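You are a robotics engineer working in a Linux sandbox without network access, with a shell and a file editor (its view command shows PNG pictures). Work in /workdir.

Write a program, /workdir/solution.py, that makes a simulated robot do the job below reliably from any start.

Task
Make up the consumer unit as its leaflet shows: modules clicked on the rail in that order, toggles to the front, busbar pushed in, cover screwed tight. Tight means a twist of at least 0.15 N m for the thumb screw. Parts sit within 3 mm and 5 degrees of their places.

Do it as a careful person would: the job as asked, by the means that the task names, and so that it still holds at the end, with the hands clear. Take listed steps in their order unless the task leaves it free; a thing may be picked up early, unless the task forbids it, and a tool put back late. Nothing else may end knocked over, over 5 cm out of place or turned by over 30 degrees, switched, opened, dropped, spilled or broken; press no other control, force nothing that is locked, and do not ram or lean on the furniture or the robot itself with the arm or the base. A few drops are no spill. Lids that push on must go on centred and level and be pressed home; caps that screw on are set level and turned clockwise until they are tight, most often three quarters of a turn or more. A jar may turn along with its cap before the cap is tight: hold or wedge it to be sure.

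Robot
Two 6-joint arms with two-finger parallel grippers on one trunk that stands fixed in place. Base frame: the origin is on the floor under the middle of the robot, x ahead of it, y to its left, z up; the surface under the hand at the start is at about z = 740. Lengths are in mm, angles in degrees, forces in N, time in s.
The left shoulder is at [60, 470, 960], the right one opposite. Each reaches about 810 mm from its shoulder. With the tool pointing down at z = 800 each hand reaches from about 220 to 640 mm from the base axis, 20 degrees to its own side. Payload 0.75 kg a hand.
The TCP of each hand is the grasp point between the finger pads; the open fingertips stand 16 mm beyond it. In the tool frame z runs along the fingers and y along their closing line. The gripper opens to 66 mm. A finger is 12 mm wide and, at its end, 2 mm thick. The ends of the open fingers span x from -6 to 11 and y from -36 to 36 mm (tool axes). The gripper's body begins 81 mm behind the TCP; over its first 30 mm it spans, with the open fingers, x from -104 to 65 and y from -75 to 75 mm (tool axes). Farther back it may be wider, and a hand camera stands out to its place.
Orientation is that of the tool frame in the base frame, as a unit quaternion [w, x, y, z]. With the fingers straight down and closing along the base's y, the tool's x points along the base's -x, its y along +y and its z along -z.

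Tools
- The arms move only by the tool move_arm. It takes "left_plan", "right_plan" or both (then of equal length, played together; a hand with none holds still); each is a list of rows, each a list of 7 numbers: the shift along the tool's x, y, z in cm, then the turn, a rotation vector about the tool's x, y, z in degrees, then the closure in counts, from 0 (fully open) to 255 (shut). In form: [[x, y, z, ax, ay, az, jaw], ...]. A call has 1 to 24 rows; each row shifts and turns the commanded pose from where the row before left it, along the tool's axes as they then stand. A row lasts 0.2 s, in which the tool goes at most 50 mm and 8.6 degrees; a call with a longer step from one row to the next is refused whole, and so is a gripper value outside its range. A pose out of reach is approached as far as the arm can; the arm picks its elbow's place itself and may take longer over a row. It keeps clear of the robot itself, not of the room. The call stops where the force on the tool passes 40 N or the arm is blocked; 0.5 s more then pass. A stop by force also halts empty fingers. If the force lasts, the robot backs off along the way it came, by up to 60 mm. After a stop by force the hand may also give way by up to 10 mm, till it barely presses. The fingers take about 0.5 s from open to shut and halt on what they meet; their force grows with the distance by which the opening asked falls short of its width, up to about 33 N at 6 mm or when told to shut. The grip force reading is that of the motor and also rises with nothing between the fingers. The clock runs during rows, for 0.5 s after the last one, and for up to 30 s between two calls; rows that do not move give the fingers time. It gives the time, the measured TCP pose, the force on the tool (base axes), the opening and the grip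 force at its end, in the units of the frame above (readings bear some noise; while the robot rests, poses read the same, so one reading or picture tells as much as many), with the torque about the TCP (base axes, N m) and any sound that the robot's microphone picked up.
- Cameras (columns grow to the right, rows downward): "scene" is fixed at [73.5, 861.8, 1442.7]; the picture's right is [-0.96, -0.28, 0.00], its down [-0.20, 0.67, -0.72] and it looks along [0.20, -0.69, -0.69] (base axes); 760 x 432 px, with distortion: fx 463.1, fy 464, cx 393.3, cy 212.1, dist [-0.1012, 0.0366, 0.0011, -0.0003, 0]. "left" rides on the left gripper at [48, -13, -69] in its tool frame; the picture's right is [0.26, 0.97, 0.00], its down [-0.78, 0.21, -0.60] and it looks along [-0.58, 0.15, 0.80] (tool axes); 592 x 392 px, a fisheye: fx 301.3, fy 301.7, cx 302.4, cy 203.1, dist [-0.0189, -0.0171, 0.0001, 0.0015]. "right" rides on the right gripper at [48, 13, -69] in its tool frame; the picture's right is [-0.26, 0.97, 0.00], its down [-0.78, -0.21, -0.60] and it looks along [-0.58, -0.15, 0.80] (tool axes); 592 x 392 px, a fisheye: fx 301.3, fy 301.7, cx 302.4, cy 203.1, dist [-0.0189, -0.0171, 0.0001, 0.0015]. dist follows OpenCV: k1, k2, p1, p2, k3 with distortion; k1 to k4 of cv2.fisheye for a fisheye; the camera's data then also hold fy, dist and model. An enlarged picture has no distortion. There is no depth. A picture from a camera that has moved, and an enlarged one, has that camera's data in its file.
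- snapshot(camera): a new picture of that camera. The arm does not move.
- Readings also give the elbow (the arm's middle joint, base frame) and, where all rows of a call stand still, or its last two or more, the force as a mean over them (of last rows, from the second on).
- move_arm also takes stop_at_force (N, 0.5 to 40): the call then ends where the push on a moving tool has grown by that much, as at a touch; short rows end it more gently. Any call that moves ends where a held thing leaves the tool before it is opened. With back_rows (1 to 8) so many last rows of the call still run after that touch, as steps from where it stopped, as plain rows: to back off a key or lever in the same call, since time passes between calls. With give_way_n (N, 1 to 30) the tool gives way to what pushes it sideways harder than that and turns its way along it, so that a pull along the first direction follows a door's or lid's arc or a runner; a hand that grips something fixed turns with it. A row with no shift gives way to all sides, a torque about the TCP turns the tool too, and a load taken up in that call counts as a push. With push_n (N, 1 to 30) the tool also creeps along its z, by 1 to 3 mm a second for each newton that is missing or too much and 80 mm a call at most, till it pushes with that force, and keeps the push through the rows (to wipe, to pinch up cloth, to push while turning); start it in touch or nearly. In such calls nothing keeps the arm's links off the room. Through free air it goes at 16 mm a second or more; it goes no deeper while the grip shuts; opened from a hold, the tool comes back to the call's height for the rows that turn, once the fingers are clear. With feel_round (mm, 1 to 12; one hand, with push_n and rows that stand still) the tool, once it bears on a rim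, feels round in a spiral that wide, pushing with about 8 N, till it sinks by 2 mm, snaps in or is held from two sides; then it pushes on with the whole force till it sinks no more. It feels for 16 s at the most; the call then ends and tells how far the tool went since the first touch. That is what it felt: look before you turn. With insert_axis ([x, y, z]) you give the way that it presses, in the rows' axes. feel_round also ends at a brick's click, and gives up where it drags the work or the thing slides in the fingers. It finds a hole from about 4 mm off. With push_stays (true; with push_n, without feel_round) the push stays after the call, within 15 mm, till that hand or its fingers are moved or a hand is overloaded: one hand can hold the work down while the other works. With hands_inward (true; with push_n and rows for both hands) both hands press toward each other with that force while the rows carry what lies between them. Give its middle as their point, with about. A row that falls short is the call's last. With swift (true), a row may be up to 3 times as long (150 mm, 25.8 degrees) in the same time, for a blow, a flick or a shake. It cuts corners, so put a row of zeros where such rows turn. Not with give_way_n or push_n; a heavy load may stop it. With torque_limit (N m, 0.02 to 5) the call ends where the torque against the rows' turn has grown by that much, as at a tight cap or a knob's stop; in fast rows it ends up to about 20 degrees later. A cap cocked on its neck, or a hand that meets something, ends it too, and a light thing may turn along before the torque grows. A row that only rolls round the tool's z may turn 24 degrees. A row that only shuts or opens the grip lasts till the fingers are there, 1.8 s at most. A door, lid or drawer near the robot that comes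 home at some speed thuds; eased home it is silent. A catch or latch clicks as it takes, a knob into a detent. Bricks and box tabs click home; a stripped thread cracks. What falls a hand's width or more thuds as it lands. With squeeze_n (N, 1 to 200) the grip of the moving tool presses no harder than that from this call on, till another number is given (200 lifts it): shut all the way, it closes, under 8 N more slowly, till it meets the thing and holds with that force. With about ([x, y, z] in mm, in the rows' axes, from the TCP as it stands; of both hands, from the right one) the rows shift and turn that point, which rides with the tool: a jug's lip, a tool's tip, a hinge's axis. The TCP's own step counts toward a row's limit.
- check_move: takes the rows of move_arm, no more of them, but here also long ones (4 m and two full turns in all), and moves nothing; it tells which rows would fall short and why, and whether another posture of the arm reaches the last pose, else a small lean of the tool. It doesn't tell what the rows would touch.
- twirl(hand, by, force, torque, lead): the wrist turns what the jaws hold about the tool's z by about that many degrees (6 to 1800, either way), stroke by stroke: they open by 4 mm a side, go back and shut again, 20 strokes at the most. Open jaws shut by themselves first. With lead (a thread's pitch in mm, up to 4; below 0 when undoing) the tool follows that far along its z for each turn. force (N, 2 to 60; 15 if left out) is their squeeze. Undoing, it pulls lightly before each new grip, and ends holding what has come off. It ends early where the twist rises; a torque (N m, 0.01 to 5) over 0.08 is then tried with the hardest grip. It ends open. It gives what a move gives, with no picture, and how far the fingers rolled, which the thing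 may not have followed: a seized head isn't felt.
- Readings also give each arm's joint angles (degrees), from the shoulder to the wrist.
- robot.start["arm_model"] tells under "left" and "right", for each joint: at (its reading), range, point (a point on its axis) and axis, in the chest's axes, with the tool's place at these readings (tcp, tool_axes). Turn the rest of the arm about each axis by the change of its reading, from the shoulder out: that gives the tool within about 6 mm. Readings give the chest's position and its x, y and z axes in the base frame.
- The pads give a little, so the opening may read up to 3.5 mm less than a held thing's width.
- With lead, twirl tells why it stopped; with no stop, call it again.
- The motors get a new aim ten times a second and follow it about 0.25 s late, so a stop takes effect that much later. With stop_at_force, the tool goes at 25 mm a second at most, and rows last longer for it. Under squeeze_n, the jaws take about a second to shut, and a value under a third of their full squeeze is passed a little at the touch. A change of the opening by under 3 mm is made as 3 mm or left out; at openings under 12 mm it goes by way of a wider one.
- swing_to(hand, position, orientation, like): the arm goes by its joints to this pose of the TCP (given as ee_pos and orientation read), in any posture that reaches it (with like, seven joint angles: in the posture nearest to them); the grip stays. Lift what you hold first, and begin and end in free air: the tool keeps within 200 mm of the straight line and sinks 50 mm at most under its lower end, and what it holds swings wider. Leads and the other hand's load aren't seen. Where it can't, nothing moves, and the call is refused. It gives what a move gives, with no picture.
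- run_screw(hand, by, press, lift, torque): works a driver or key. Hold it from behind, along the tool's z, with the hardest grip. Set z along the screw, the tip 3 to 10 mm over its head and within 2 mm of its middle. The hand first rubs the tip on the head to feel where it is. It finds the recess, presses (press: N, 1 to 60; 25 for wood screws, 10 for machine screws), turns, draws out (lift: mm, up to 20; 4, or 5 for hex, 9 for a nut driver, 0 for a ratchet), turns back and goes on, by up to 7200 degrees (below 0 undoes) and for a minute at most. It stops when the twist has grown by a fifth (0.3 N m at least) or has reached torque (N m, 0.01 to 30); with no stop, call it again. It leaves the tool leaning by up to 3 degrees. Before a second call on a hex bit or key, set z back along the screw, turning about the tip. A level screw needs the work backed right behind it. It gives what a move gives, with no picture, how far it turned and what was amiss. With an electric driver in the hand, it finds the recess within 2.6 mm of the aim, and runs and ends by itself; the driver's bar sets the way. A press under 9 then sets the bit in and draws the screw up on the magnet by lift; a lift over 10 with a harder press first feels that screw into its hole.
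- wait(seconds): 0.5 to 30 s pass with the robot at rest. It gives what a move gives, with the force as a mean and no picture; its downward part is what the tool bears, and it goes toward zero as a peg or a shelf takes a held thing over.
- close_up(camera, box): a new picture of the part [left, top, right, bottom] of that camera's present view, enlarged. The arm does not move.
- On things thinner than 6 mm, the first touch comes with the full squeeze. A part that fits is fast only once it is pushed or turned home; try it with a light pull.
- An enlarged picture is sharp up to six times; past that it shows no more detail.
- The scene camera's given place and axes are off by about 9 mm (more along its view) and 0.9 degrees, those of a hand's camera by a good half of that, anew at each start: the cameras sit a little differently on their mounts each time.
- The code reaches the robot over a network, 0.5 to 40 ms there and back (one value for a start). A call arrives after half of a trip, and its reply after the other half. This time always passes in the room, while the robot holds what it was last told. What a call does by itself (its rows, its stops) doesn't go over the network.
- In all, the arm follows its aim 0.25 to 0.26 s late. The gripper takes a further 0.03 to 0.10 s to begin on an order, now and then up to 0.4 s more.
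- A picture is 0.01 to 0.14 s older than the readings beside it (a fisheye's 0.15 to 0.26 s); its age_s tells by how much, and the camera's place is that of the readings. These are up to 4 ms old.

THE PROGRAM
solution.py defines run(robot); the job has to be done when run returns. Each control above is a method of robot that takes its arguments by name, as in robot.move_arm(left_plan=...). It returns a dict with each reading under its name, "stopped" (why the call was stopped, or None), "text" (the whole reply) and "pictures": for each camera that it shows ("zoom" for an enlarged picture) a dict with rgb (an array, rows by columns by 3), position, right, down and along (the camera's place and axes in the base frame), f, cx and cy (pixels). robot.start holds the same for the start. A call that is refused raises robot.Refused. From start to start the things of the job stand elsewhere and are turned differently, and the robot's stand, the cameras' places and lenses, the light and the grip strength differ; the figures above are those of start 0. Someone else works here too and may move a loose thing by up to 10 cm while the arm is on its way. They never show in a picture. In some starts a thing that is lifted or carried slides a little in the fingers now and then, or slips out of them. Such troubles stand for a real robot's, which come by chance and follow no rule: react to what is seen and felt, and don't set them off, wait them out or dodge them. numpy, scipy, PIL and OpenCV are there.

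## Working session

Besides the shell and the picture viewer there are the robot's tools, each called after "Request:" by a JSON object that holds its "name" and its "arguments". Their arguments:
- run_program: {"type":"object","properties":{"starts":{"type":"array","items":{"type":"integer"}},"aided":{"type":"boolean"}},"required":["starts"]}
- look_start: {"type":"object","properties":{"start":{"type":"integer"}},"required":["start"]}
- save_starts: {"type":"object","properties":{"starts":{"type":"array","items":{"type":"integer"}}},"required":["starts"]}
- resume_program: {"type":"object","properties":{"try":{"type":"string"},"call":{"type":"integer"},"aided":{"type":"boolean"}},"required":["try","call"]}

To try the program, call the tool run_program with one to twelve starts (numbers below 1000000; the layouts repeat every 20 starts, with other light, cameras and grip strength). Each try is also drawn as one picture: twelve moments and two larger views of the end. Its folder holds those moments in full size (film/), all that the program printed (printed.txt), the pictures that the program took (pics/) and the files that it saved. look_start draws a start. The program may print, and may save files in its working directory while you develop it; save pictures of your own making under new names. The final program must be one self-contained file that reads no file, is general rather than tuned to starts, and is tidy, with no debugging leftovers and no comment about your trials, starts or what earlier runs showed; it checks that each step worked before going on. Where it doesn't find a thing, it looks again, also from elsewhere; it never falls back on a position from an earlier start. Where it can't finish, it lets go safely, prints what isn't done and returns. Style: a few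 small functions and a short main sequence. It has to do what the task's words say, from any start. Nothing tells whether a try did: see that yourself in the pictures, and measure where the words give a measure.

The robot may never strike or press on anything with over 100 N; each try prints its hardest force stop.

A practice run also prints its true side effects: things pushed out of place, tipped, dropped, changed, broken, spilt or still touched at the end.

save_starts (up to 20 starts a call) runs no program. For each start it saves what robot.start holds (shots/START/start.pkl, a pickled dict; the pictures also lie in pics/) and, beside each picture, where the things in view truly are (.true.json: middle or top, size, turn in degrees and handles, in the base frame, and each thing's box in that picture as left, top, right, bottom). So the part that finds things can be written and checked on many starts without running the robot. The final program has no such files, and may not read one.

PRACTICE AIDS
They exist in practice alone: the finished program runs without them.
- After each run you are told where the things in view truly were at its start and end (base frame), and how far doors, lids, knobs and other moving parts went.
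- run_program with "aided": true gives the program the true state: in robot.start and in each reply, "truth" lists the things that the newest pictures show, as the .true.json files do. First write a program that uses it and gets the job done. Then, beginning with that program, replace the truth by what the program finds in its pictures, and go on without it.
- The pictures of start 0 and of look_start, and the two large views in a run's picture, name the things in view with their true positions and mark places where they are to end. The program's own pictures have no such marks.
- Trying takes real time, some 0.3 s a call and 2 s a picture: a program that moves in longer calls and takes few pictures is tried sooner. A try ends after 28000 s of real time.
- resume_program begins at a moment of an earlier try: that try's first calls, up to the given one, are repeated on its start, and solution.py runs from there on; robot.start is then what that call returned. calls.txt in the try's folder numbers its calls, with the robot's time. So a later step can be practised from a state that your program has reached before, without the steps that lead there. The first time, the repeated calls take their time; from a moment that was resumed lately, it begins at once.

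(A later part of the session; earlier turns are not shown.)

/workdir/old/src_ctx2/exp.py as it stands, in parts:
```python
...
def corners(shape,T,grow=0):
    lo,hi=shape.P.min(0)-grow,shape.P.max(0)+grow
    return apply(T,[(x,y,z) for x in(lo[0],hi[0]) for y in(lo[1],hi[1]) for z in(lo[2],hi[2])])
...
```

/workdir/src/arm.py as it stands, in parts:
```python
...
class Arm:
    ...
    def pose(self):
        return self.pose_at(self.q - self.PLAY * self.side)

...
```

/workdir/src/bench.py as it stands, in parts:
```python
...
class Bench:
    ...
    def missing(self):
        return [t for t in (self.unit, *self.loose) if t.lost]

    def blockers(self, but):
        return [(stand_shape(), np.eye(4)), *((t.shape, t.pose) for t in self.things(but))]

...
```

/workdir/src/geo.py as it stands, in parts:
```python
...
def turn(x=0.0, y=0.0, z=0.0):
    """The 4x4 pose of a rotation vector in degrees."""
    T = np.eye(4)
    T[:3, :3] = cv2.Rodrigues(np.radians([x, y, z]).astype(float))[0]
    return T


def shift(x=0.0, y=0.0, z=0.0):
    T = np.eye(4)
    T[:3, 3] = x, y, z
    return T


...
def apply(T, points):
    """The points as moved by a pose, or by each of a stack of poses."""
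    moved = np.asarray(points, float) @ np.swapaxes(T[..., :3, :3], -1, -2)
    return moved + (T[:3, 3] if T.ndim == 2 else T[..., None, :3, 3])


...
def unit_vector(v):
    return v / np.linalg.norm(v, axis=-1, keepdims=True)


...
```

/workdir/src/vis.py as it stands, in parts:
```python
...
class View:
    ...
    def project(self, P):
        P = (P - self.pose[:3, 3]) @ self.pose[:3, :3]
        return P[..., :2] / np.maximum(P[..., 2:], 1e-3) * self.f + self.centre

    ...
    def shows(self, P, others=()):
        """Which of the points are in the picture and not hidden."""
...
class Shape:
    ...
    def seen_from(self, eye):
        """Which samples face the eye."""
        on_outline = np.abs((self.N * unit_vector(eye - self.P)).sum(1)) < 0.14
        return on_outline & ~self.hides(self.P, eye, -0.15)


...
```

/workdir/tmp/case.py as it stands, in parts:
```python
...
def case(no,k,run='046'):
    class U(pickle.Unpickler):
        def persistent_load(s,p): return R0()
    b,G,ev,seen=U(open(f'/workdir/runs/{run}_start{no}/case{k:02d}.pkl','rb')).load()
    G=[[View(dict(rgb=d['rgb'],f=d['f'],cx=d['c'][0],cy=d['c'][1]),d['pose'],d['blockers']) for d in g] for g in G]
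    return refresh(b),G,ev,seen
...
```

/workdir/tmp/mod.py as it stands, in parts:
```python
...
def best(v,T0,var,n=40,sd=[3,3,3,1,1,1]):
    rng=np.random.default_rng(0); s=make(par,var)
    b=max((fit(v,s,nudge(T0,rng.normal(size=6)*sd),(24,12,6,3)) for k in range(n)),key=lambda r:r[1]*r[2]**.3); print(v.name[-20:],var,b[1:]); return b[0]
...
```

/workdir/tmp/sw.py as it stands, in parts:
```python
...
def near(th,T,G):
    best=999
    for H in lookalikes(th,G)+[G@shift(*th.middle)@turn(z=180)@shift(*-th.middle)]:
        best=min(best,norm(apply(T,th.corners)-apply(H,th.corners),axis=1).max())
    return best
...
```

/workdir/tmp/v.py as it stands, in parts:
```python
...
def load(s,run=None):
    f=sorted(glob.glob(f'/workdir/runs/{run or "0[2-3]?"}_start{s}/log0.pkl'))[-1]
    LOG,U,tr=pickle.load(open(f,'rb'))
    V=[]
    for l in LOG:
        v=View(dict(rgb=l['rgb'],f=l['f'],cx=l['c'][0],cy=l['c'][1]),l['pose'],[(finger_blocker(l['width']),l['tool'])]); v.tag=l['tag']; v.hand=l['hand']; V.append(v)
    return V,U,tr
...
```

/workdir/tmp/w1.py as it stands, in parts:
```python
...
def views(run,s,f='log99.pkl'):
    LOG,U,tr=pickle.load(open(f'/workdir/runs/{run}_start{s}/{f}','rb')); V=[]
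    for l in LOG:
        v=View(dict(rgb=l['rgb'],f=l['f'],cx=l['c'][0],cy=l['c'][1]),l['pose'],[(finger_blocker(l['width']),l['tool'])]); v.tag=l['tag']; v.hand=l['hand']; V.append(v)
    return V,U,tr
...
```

View /workdir/tmp/a.png

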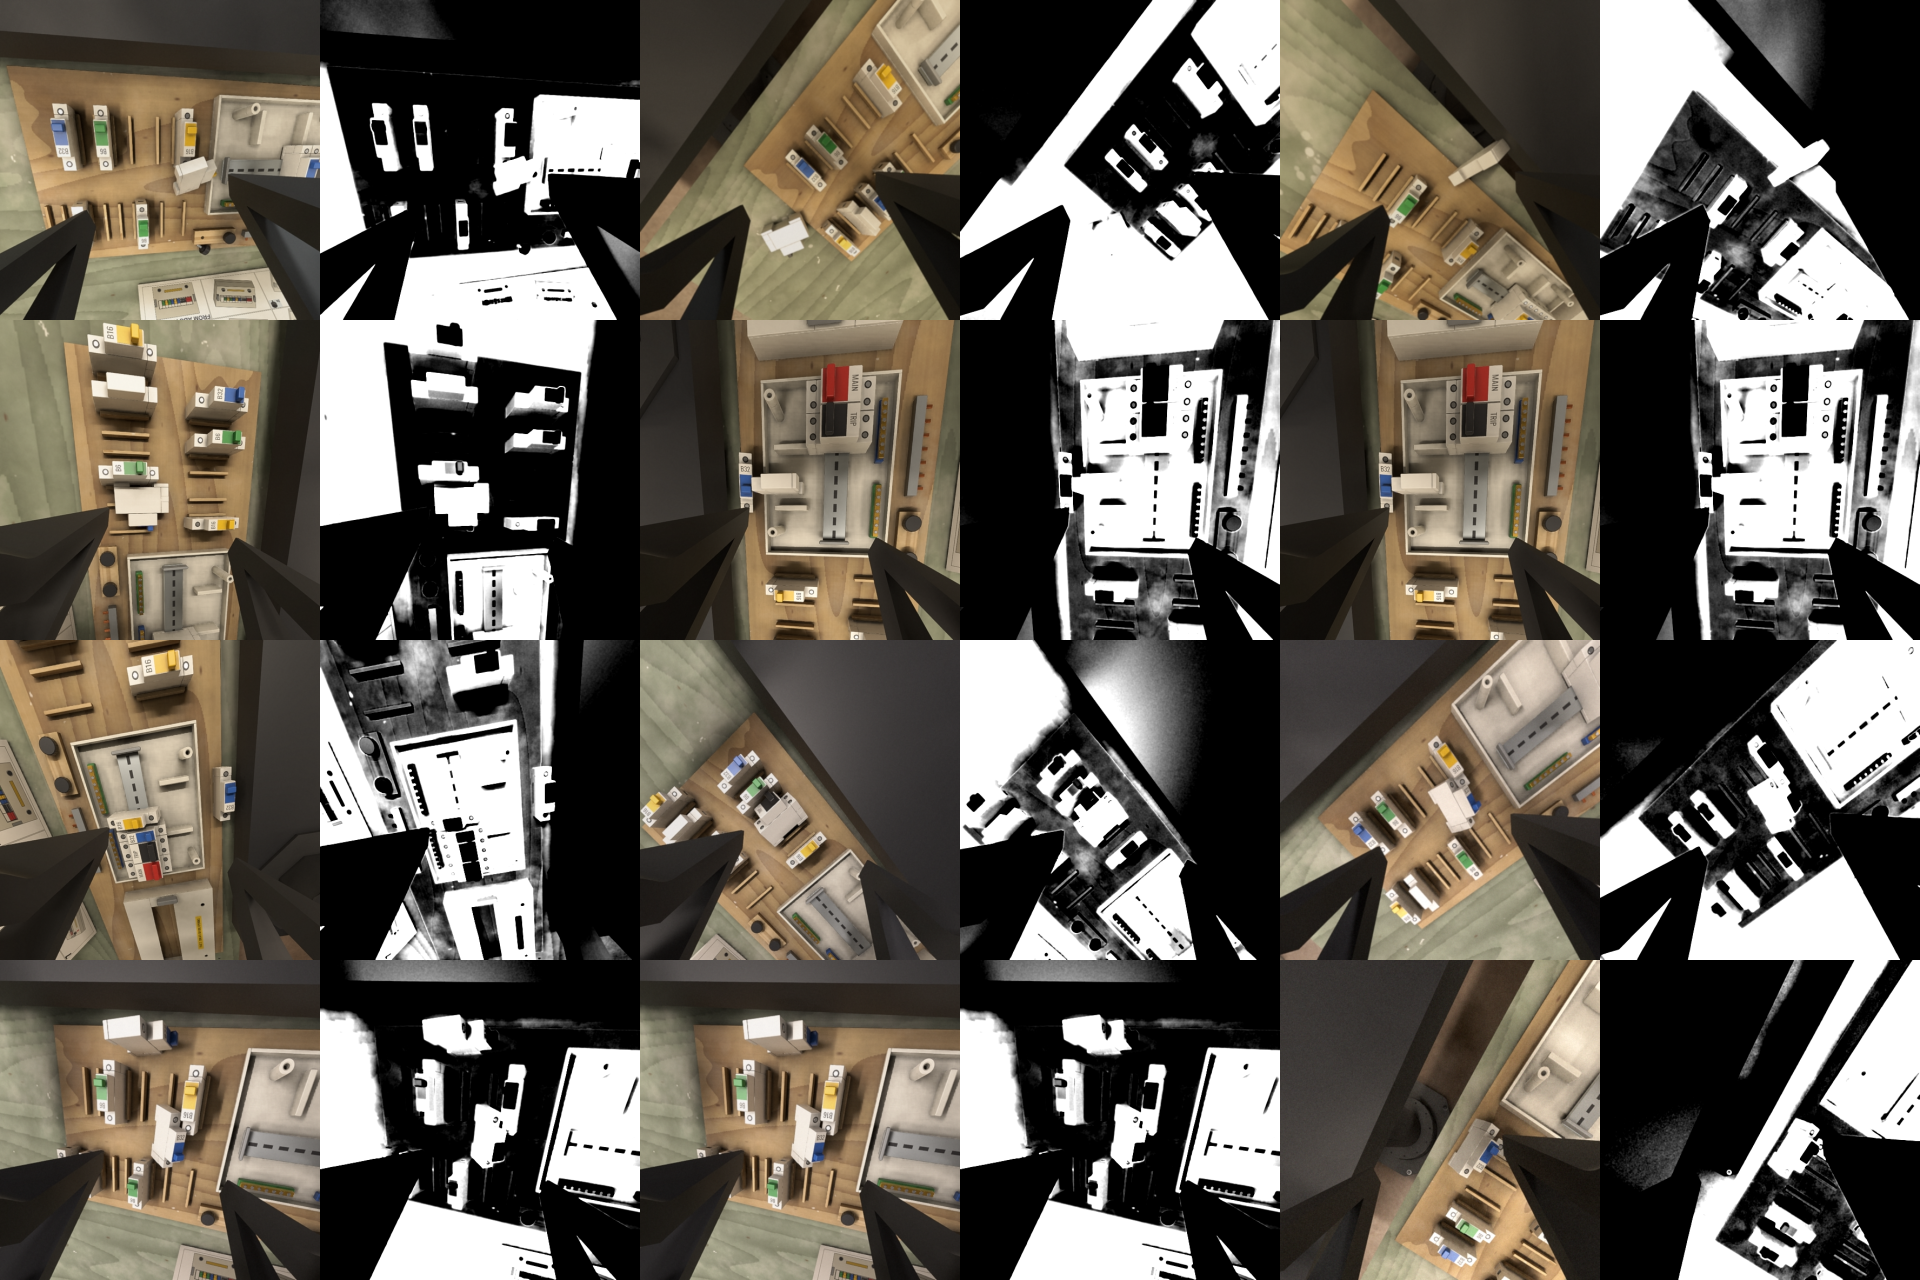

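```bash
cd /workdir/tmp; cat > sw2.py <<'E'
from sw import *
import os
OPT=dict(white=1,mask=1,lifts=(-4,9,22),cell=3.0,top=3000)
exec(os.environ.get('O',''))
class Maps(EdgeMaps):
    def __init__(self,views,low,high,cell,known,level):
        self.low, self.cell, self.planes = np.array(low, float), cell, {}
        self.size = np.int32((high - self.low) / cell) + 1
        self.views=[]; self.near=[]
        for view in views: self.views.append((view,*self.outline2(view,known,level)))
    def outline2(self,view,known,level):
        def rays(uv):
            return np.c_[(uv - view.centre) / view.f, np.ones(len(uv))] @ view.pose[:3, :3].T
        h, w = view.img.shape[:2]
        grid = np.stack(np.meshgrid(np.arange(2, w, 4), np.arange(2, h, 4)), -1)
        r=rays(grid.reshape(-1, 2)); eye=view.pose[:3, 3]
        P=eye+r*((level+25-eye[2])/r[:,2:].clip(None,-.2))
        free = view.shows(P,known if OPT['mask'] else ()).reshape(grid.shape[:2])
        free = cv2.resize(cv2.erode(np.float32(free), np.ones((3, 3))), (w, h))
        slope = np.stack([cv2.Sobel(view.img, cv2.CV_32F, 1 - k, k) / 4 for k in (0, 1)], -1)
        slope = np.take_along_axis(slope, norm(slope, axis=3).argmax(2)[..., None, None], 2)[:, :, 0]
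        d=view.img-np.percentile(view.img[::8,::8],99,(0,1))
        wh=np.clip((0.35-np.ptp(d,axis=2))/.15,0,1)*np.clip((d.mean(2)+1.0)/.3,0,1)
        white=cv2.dilate(np.float32(wh),np.ones((5,5)))>.5 if OPT['white'] else 1
        v, u = np.nonzero(cv2.Canny(np.int16(1000 * slope[..., 0]), np.int16(1000 * slope[..., 1]), 35, 50, L2gradient=True) * (free > 0.5)*white)
        size, along = norm(slope[v, u], axis=1), unit_vector(slope[v, u])[:, ::-1] * [1, -1]
        bearing=np.arctan2(along[:,1],along[:,0])/np.pi*self.BINS
        M=np.ones((self.BINS,h,w),np.uint8)
        for k in np.floor(bearing),np.ceil(bearing): M[np.int32(k)%self.BINS,v,u]=0
        D=np.array([cv2.distanceTransform(m,cv2.DIST_L2,3) for m in M]); D[:,free<.5]=np.nan; D[:,[0,-1]]=D[:,:,[0,-1]]=np.nan
        self.near.append(D)
        order = np.argsort(size)
        return free, rays(np.c_[u, v])[order], rays(np.c_[u, v] + along)[order], (size ** 2 / (size ** 2 + 0.08 ** 2))[order]
    def sweep2(self,thing,level):
        (w, h), shape = self.size, thing.shape
        out=[]
        for slope in range(0,181,20):
          for a in np.linspace(0, 2 * np.pi, int(18 * np.sin(np.radians(slope))) or 1, endpoint=False):
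           T=turn(slope * np.cos(a), slope * np.sin(a))
           for lift in OPT['lifts']:
            rest=shift(z=lift - apply(T, shape.P)[:, 2].min()) @ T
            rest = shift(*-apply(rest, thing.middle)[:2], level) @ rest
            P, D = apply(rest, shape.P), shape.D @ rest[:3, :3].T
            seen = np.flatnonzero(shape.seen_from(apply(inv(rest), [0, 0, level + 350])) & (np.abs(D[:, 2]) < 0.75))
            bearings = unit_vector(D[seen, :2])
            share = np.cumsum(1 / (np.abs(bearings @ bearings.T) > 0.9).sum(1))
            seen = seen[np.searchsorted(share, np.linspace(0, share[-1], 40))]
            planes = [self.plane(z) for z in 2 * self.cell * np.round(P[seen, 2] / (2 * self.cell))]
            for yaw in range(0,360,10):
                cells = np.int32(apply(turn(z=yaw), P[seen])[:, :2] / self.cell + self.RIM + 0.5)
                bins = np.int32(np.round((np.degrees(np.arctan2(D[seen, 1], D[seen, 0])) + yaw) / 180 * self.BINS)) % self.BINS
                total = np.zeros((h, w), np.uint8)
                for plane, k, (i, j) in zip(planes, bins, cells):
                    total += plane[k, j:j + h, i:i + w]
                j,i=np.unravel_index(total.argmax(),total.shape)
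                out.append((total[j,i],shift(*(self.low + self.cell * np.array([i, j])))@turn(z=yaw)@rest))
        out.sort(key=lambda r:-int(r[0]))
        return np.array([T for s,T in out])
    def scores(self,thing,poses,sigma,table):
        ways,idx=table; tot=0; n=0
        for (view,*_),D in zip(self.views,self.near):
            eye=np.einsum('nij,ni->nj',poses[:,:3,:3],view.pose[:3,3]-poses[:,:3,3])-thing.middle
            k=idx[(eye@ways.T).argmax(1)]
            a,b=(view.project(apply(poses,P)) for P in(thing.shape.P[k],thing.shape.P[k]+thing.shape.D[k]))
            bins=np.int32(np.round(np.arctan2((b-a)[...,1],(b-a)[...,0])/np.pi*self.BINS))%self.BINS
            u,v=np.moveaxis(np.int32(a+.5).clip(0,np.array(D.shape[:0:-1])-1),2,0)
            d=D[bins,v,u]
            tot+=np.nansum(1/(1+(d/sigma)**2),1); n+=np.isfinite(d).sum(1)
        return (tot+.2*20)/(n+20)
    def sift(self,thing,poses):
        rng=np.random.default_rng(0); ways=unit_vector(rng.normal(size=(300,3))); idx=[]
        for w in ways:
            s=np.flatnonzero(thing.shape.seen_from(thing.middle+350*w)&(np.abs(thing.shape.D@w)<.85)); idx.append(s[np.int32(np.linspace(0,len(s)-1,40))])
        table=ways,np.array(idx); hist=[]
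        for keep,sigma,step,n in OPT.get('plan',((1500,3,3,12),(400,2.2,2,30),(100,1.5,1.2,60))):
            s=self.scores(thing,poses,sigma,table); o=np.argsort(-s)[:keep]; poses,s=poses[o],s[o]
            for _ in range(n):
                d=rng.normal(size=(len(poses),6))*step*[.6,.6,1,2,2,1.3]*rng.uniform(.3,1.5,(len(poses),1))
                new=poses.copy(); new[:,:3,:3]=Rotation.from_rotvec(np.radians(d[:,3:])).as_matrix()@poses[:,:3,:3]
                new[:,:3,3]+=d[:,:3]+(poses-new)[:,:3,:3]@thing.middle
                s2=self.scores(thing,new,sigma,table); up=s2>s; poses[up],s[up]=new[up],s2[up]
        o=np.argsort(-s); return poses[o],s[o]
def one(c):
    no,k,nm,T=c; b,G,ev,seen=case(no,k); V=sum(G,[]); th=min([t for t in b.missing() if t.name==nm],key=lambda t:norm(t.pose[:2,3]-T[:2,3]))
    nearp=np.array([apply(X, th.middle)[:2] + side for X in (th.pose, th.let_go_at) if X is not None for side in (-110, 110)])
    t0=time.process_time(); m=Maps(V,nearp.min(0),nearp.max(0),OPT['cell'],b.blockers(th),b.level)
    P=m.sweep2(th,b.level)[:OPT['top']]; t1=time.process_time()
    d=np.array([near(th,T,X) for X in P[:3000]]); t2=time.process_time()
    Q,s=m.sift(th,P); t3=time.process_time(); e=np.array([near(th,T,X) for X in Q])
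    first=lambda d,r:(np.flatnonzero(d<r).tolist()+[-1])[0]
    print(no,k,nm,'sweep hit',first(d,20),'n',(d<20).sum(),'sift hit',first(e,12),'n',(e<12).sum(),'top %.2f'%s[0],'hit %.2f'%s[first(e,12)],'t %.1f %.1f'%(t1-t0,t3-t2),flush=True)
if __name__=='__main__':
    C=pickle.load(open('cases.pkl','rb'))
    with Pool(2) as p: p.map(one,C,1)
E
export OMP_NUM_THREADS=1 OPENBLAS_NUM_THREADS=1; time python3 sw2.py
```

```text
201 2 black sweep hit 21 n 2 sift hit 0 n 7 top 0.68 hit 0.68 t 2.9 0.8
200 5 yellow sweep hit 12 n 10 sift hit 0 n 8 top 0.57 hit 0.57 t 3.0 0.8
201 5 blue sweep hit 29 n 3 sift hit 0 n 3 top 0.70 hit 0.70 t 2.8 0.8
203 1 blue sweep hit 2 n 14 sift hit 0 n 51 top 0.73 hit 0.73 t 3.0 0.8
203 5 blue sweep hit 229 n 15 sift hit 7 n 4 top 0.60 hit 0.53 t 2.8 0.8
203 5 blue sweep hit 41 n 4 sift hit 11 n 1 top 0.63 hit 0.55 t 2.8 0.8
203 8 yellow sweep hit 41 n 21 sift hit 54 n 2 top 0.64 hit 0.54 t 2.6 0.8
204 1 black sweep hit 161 n 8 sift hit 0 n 17 top 0.68 hit 0.68 t 2.6 0.8
204 2 blue sweep hit 1 n 11 sift hit 4 n 14 top 0.56 hit 0.52 t 2.9 0.8
204 9 blue sweep hit 24 n 16 sift hit 12 n 21 top 0.62 hit 0.57 t 2.8 0.8
204 9 blue sweep hit 1 n 7 sift hit 13 n 2 top 0.57 hit 0.52 t 2.9 0.7
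209 1 blue sweep hit 51 n 19 sift hit 0 n 26 top 0.61 hit 0.61 t 2.8 0.7
209 8 blue sweep hit 12 n 15 sift hit 0 n 22 top 0.67 hit 0.67 t 2.5 0.8
212 2 black sweep hit 156 n 25 sift hit -1 n 0 top 0.61 hit 0.47 t 2.6 0.7
212 7 yellow sweep hit 0 n 18 sift hit 0 n 28 top 0.52 hit 0.52 t 2.8 0.7
214 1 blue sweep hit 33 n 18 sift hit 0 n 18 top 0.56 hit 0.56 t 2.7 0.7
214 10 yellow sweep hit 2 n 15 sift hit 0 n 16 top 0.62 hit 0.62 t 2.6 0.7
214 3 yellow sweep hit 0 n 10 sift hit 0 n 17 top 0.66 hit 0.66 t 2.8 0.7
215 1 blue sweep hit 81 n 19 sift hit 46 n 3 top 0.71 hit 0.59 t 2.6 0.7
214 10 yellow sweep hit 44 n 18 sift hit 3 n 5 top 0.58 hit 0.55 t 2.7 0.7
215 3 yellow sweep hit 0 n 23 sift hit 0 n 52 top 0.70 hit 0.70 t 2.7 0.6
215 7 blue sweep hit 2 n 16 sift hit 0 n 15 top 0.62 hit 0.62 t 2.7 0.7
216 2 blue sweep hit 21 n 12 sift hit 3 n 6 top 0.64 hit 0.63 t 2.6 0.7
215 8 green sweep hit 0 n 13 sift hit 0 n 30 top 0.70 hit 0.70 t 2.8 0.7
218 4 blue sweep hit -1 n 0 sift hit -1 n 0 top 0.64 hit 0.47 t 2.7 0.7
219 1 yellow sweep hit 4 n 11 sift hit 0 n 41 top 0.71 hit 0.71 t 2.8 0.8
219 4 yellow sweep hit 6 n 10 sift hit 0 n 15 top 0.60 hit 0.60 t 2.8 0.8
219 5 green sweep hit 0 n 17 sift hit 0 n 43 top 0.73 hit 0.73 t 2.7 0.7
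real	0m54.791s
user	1m47.244s
sys	0m0.736s
```

```bash
cd /workdir/tmp; python3 - <<'E'
s=open('sw2.py').read()
s=s.replace("        out=[]\n","        out=[]; best=np.zeros((h,w),np.uint8); which=np.zeros((h,w),int); PP=[]\n")
s=s.replace("                j,i=np.unravel_index","                better=total>best; best[better],which[better]=total[better],len(PP); PP.append(turn(z=yaw)@rest)\n                j,i=np.unravel_index")
s=s.replace("        out.sort(","        cells=[(best[j,i],shift(*(self.low + self.cell * np.array([i, j])))@PP[which[j,i]]) for j in range(h) for i in range(w)]\n        if OPT.get('percell')==1: out=cells\n        if OPT.get('percell')==2: out+=cells\n        out.sort(")
s=s.replace("def sift(self,thing,poses):","def sift(self,thing,poses,solids):")
s=s.replace("s=self.scores(thing,poses,sigma,table); o=np.argsort(-s)[:keep]; poses,s=poses[o],s[o]","s=self.scores(thing,poses,sigma,table)-OPT.get('pen',0)*clash(thing,poses,solids); o=distinct(thing,poses,s)[:keep]; poses,s=poses[o],s[o]")
s=s.replace("s2=self.scores(thing,new,sigma,table);","s2=self.scores(thing,new,sigma,table)-OPT.get('pen',0)*clash(thing,new,solids);")
s=s.replace("o=np.argsort(-s); return poses[o],s[o]","o=distinct(thing,poses,s); return poses[o],s[o]")
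s=s.replace("m.sift(th,P)","m.sift(th,P,voxels(b.blockers(th)+[(b.board.shape,b.board.pose)],m,b.level))")
s=s.replace("def one(c):","""def voxels(others,m,level):
    if not OPT.get('pen'): return None
    g=np.stack(np.meshgrid(*[np.arange(a,z,4.) for a,z in zip([*(m.low-50),level-30],[*(m.low+m.size*m.cell+50),level+80])],indexing='ij'),-1)
    full=g[...,2]<level-9
    for sh,T in others:
        P=apply(inv(T),g.reshape(-1,3)).reshape(g.shape)
        for lo,hi in sh.boxes: full|=((P>lo)&(P<hi)).all(-1)
    return g[0,0,0],full
def clash(thing,poses,solids):
    if solids is None: return 0
    o,full=solids; w=thing.corners[-1,0]-5
    pts=np.array([(x,y,z) for x in(-w,w) for y,z in((-34,9),(34,9),(-34,37),(34,37),(0,14),(0,37),(-15,57),(15,57))])
    i=np.int32((apply(poses,pts)-o)/4+.5).clip(0,np.array(full.shape)-1)
    return full[i[...,0],i[...,1],i[...,2]].mean(1)
def distinct(thing,poses,s):
    o=np.argsort(-s)
    if not OPT.get('dedup'): return o
    key=np.round(apply(poses[o],thing.corners[[0,3,5]]).reshape(-1,9)/OPT['dedup'])
    return o[np.sort(np.unique(key,axis=0,return_index=True)[1])]
def one(c):""")
s=s.replace("    print(no,k,nm,'sweep hit'","    return first(e,12)\n    print(no,k,nm,'sweep hit'")
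s=s.replace("with Pool(2) as p: p.map(one,C,1)","with Pool(2) as p: print(os.environ.get('O'),p.map(one,C,1))")
s=s.replace("d=np.array([near(th,T,X) for X in P[:3000]]);","")
open('sw3.py','w').write(s)
E
export OMP_NUM_THREADS=1 OPENBLAS_NUM_THREADS=1
for o in "OPT.update(dedup=25)" "OPT.update(dedup=25,percell=1)" "OPT.update(dedup=25,percell=2,top=5000)" "OPT.update(dedup=25,percell=1,mask=0)" "OPT.update(dedup=25,percell=1,pen=.5)" "OPT.update(dedup=25,percell=2,pen=.5,mask=0,top=6000)"; do O="$o" python3 sw3.py; done
```

```text
  File "/workdir/tmp/sw3.py", line 111
    t2=time.process_time()
IndentationError: unexpected indent
  File "/workdir/tmp/sw3.py", line 111
    t2=time.process_time()
IndentationError: unexpected indent
  File "/workdir/tmp/sw3.py", line 111
    t2=time.process_time()
IndentationError: unexpected indent
  File "/workdir/tmp/sw3.py", line 111
    t2=time.process_time()
IndentationError: unexpected indent
  File "/workdir/tmp/sw3.py", line 111
    t2=time.process_time()
IndentationError: unexpected indent
  File "/workdir/tmp/sw3.py", line 111
    t2=time.process_time()
IndentationError: unexpected indent
```

```bash
cd /workdir/tmp; sed -i 's/^     t2=time/    t2=time/' sw3.py; export OMP_NUM_THREADS=1 OPENBLAS_NUM_THREADS=1
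for o in "OPT.update(dedup=25)" "OPT.update(dedup=25,percell=1)" "OPT.update(dedup=25,percell=2,top=5000)" "OPT.update(dedup=25,percell=1,mask=0)" "OPT.update(dedup=25,percell=1,pen=.5)" "OPT.update(dedup=25,percell=2,pen=.5,mask=0,top=6000)"; do O="$o" python3 sw3.py; done
```

```text
OPT.update(dedup=25) [0, 0, 2, 0, 6, 0, 48, 0, 3, 7, 4, 0, 0, 42, 0, 0, 0, 0, 4, 13, 0, 0, 0, 3, -1, 0, 3, 0]
OPT.update(dedup=25,percell=1) [0, 0, 27, 0, 11, -1, 61, -1, 2, 3, 3, 0, -1, -1, 0, 1, 0, 0, 16, -1, 0, 0, 0, -1, -1, 0, 2, 0]
OPT.update(dedup=25,percell=2,top=5000) [0, 0, 0, 0, 2, 50, 75, 0, 4, 3, 5, 0, 0, 16, 0, 0, 0, 0, 3, 87, 0, 0, 0, 0, -1, 0, 0, 0]
OPT.update(dedup=25,percell=1,mask=0) [5, -1, 2, 0, -1, 8, -1, -1, 17, 8, 6, 0, -1, -1, 53, 8, 1, 0, 17, -1, 0, 0, 0, 0, -1, 1, 9, 0]
OPT.update(dedup=25,percell=1,pen=.5) [0, -1, 0, 0, 0, 1, -1, -1, 5, 3, 1, 0, -1, -1, 0, 3, 0, 0, 22, -1, 0, 0, 0, 4, -1, 0, 7, 0]
OPT.update(dedup=25,percell=2,pen=.5,mask=0,top=6000) [0, 0, 0, 0, 0, 2, 21, 0, 4, 0, 1, 0, 0, 39, 0, 0, 0, 0, 2, 0, 0, 0, 0, 3, 45, 0, 0, 0]
```

```bash
cd /workdir/tmp; export OMP_NUM_THREADS=1 OPENBLAS_NUM_THREADS=1
for o in "OPT.update(dedup=25,pen=.5,mask=0,top=12000)" "OPT.update(dedup=25,pen=.5,mask=1,top=12000)" "OPT.update(dedup=25,percell=2,pen=.5,mask=0,top=20000,plan=((3000,3,3,12),(800,2.2,2,30),(200,1.5,1.2,60)))"; do O="$o" python3 sw3.py; done
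```

```text
OPT.update(dedup=25,pen=.5,mask=0,top=12000) [0, 0, 0, 0, 1, 24, 24, 0, 0, 0, 7, 0, 0, 7, 0, 0, 0, 0, 0, 5, 0, 0, 0, 2, -1, 0, 0, 0]
OPT.update(dedup=25,pen=.5,mask=1,top=12000) [0, 0, 1, 0, 1, 12, 17, 0, 4, 6, 4, 0, 0, 2, 0, 0, 0, 0, 1, 20, 0, 0, 0, 4, -1, 0, 0, 0]
OPT.update(dedup=25,percell=2,pen=.5,mask=0,top=20000,plan=((3000,3,3,12),(800,2.2,2,30),(200,1.5,1.2,60))) [0, 0, 0, 0, 0, 8, 69, 0, 2, 0, 6, 0, 0, 73, 0, 0, 0, 0, 5, 7, 0, 0, 0, 1, 51, 0, 0, 0]
```

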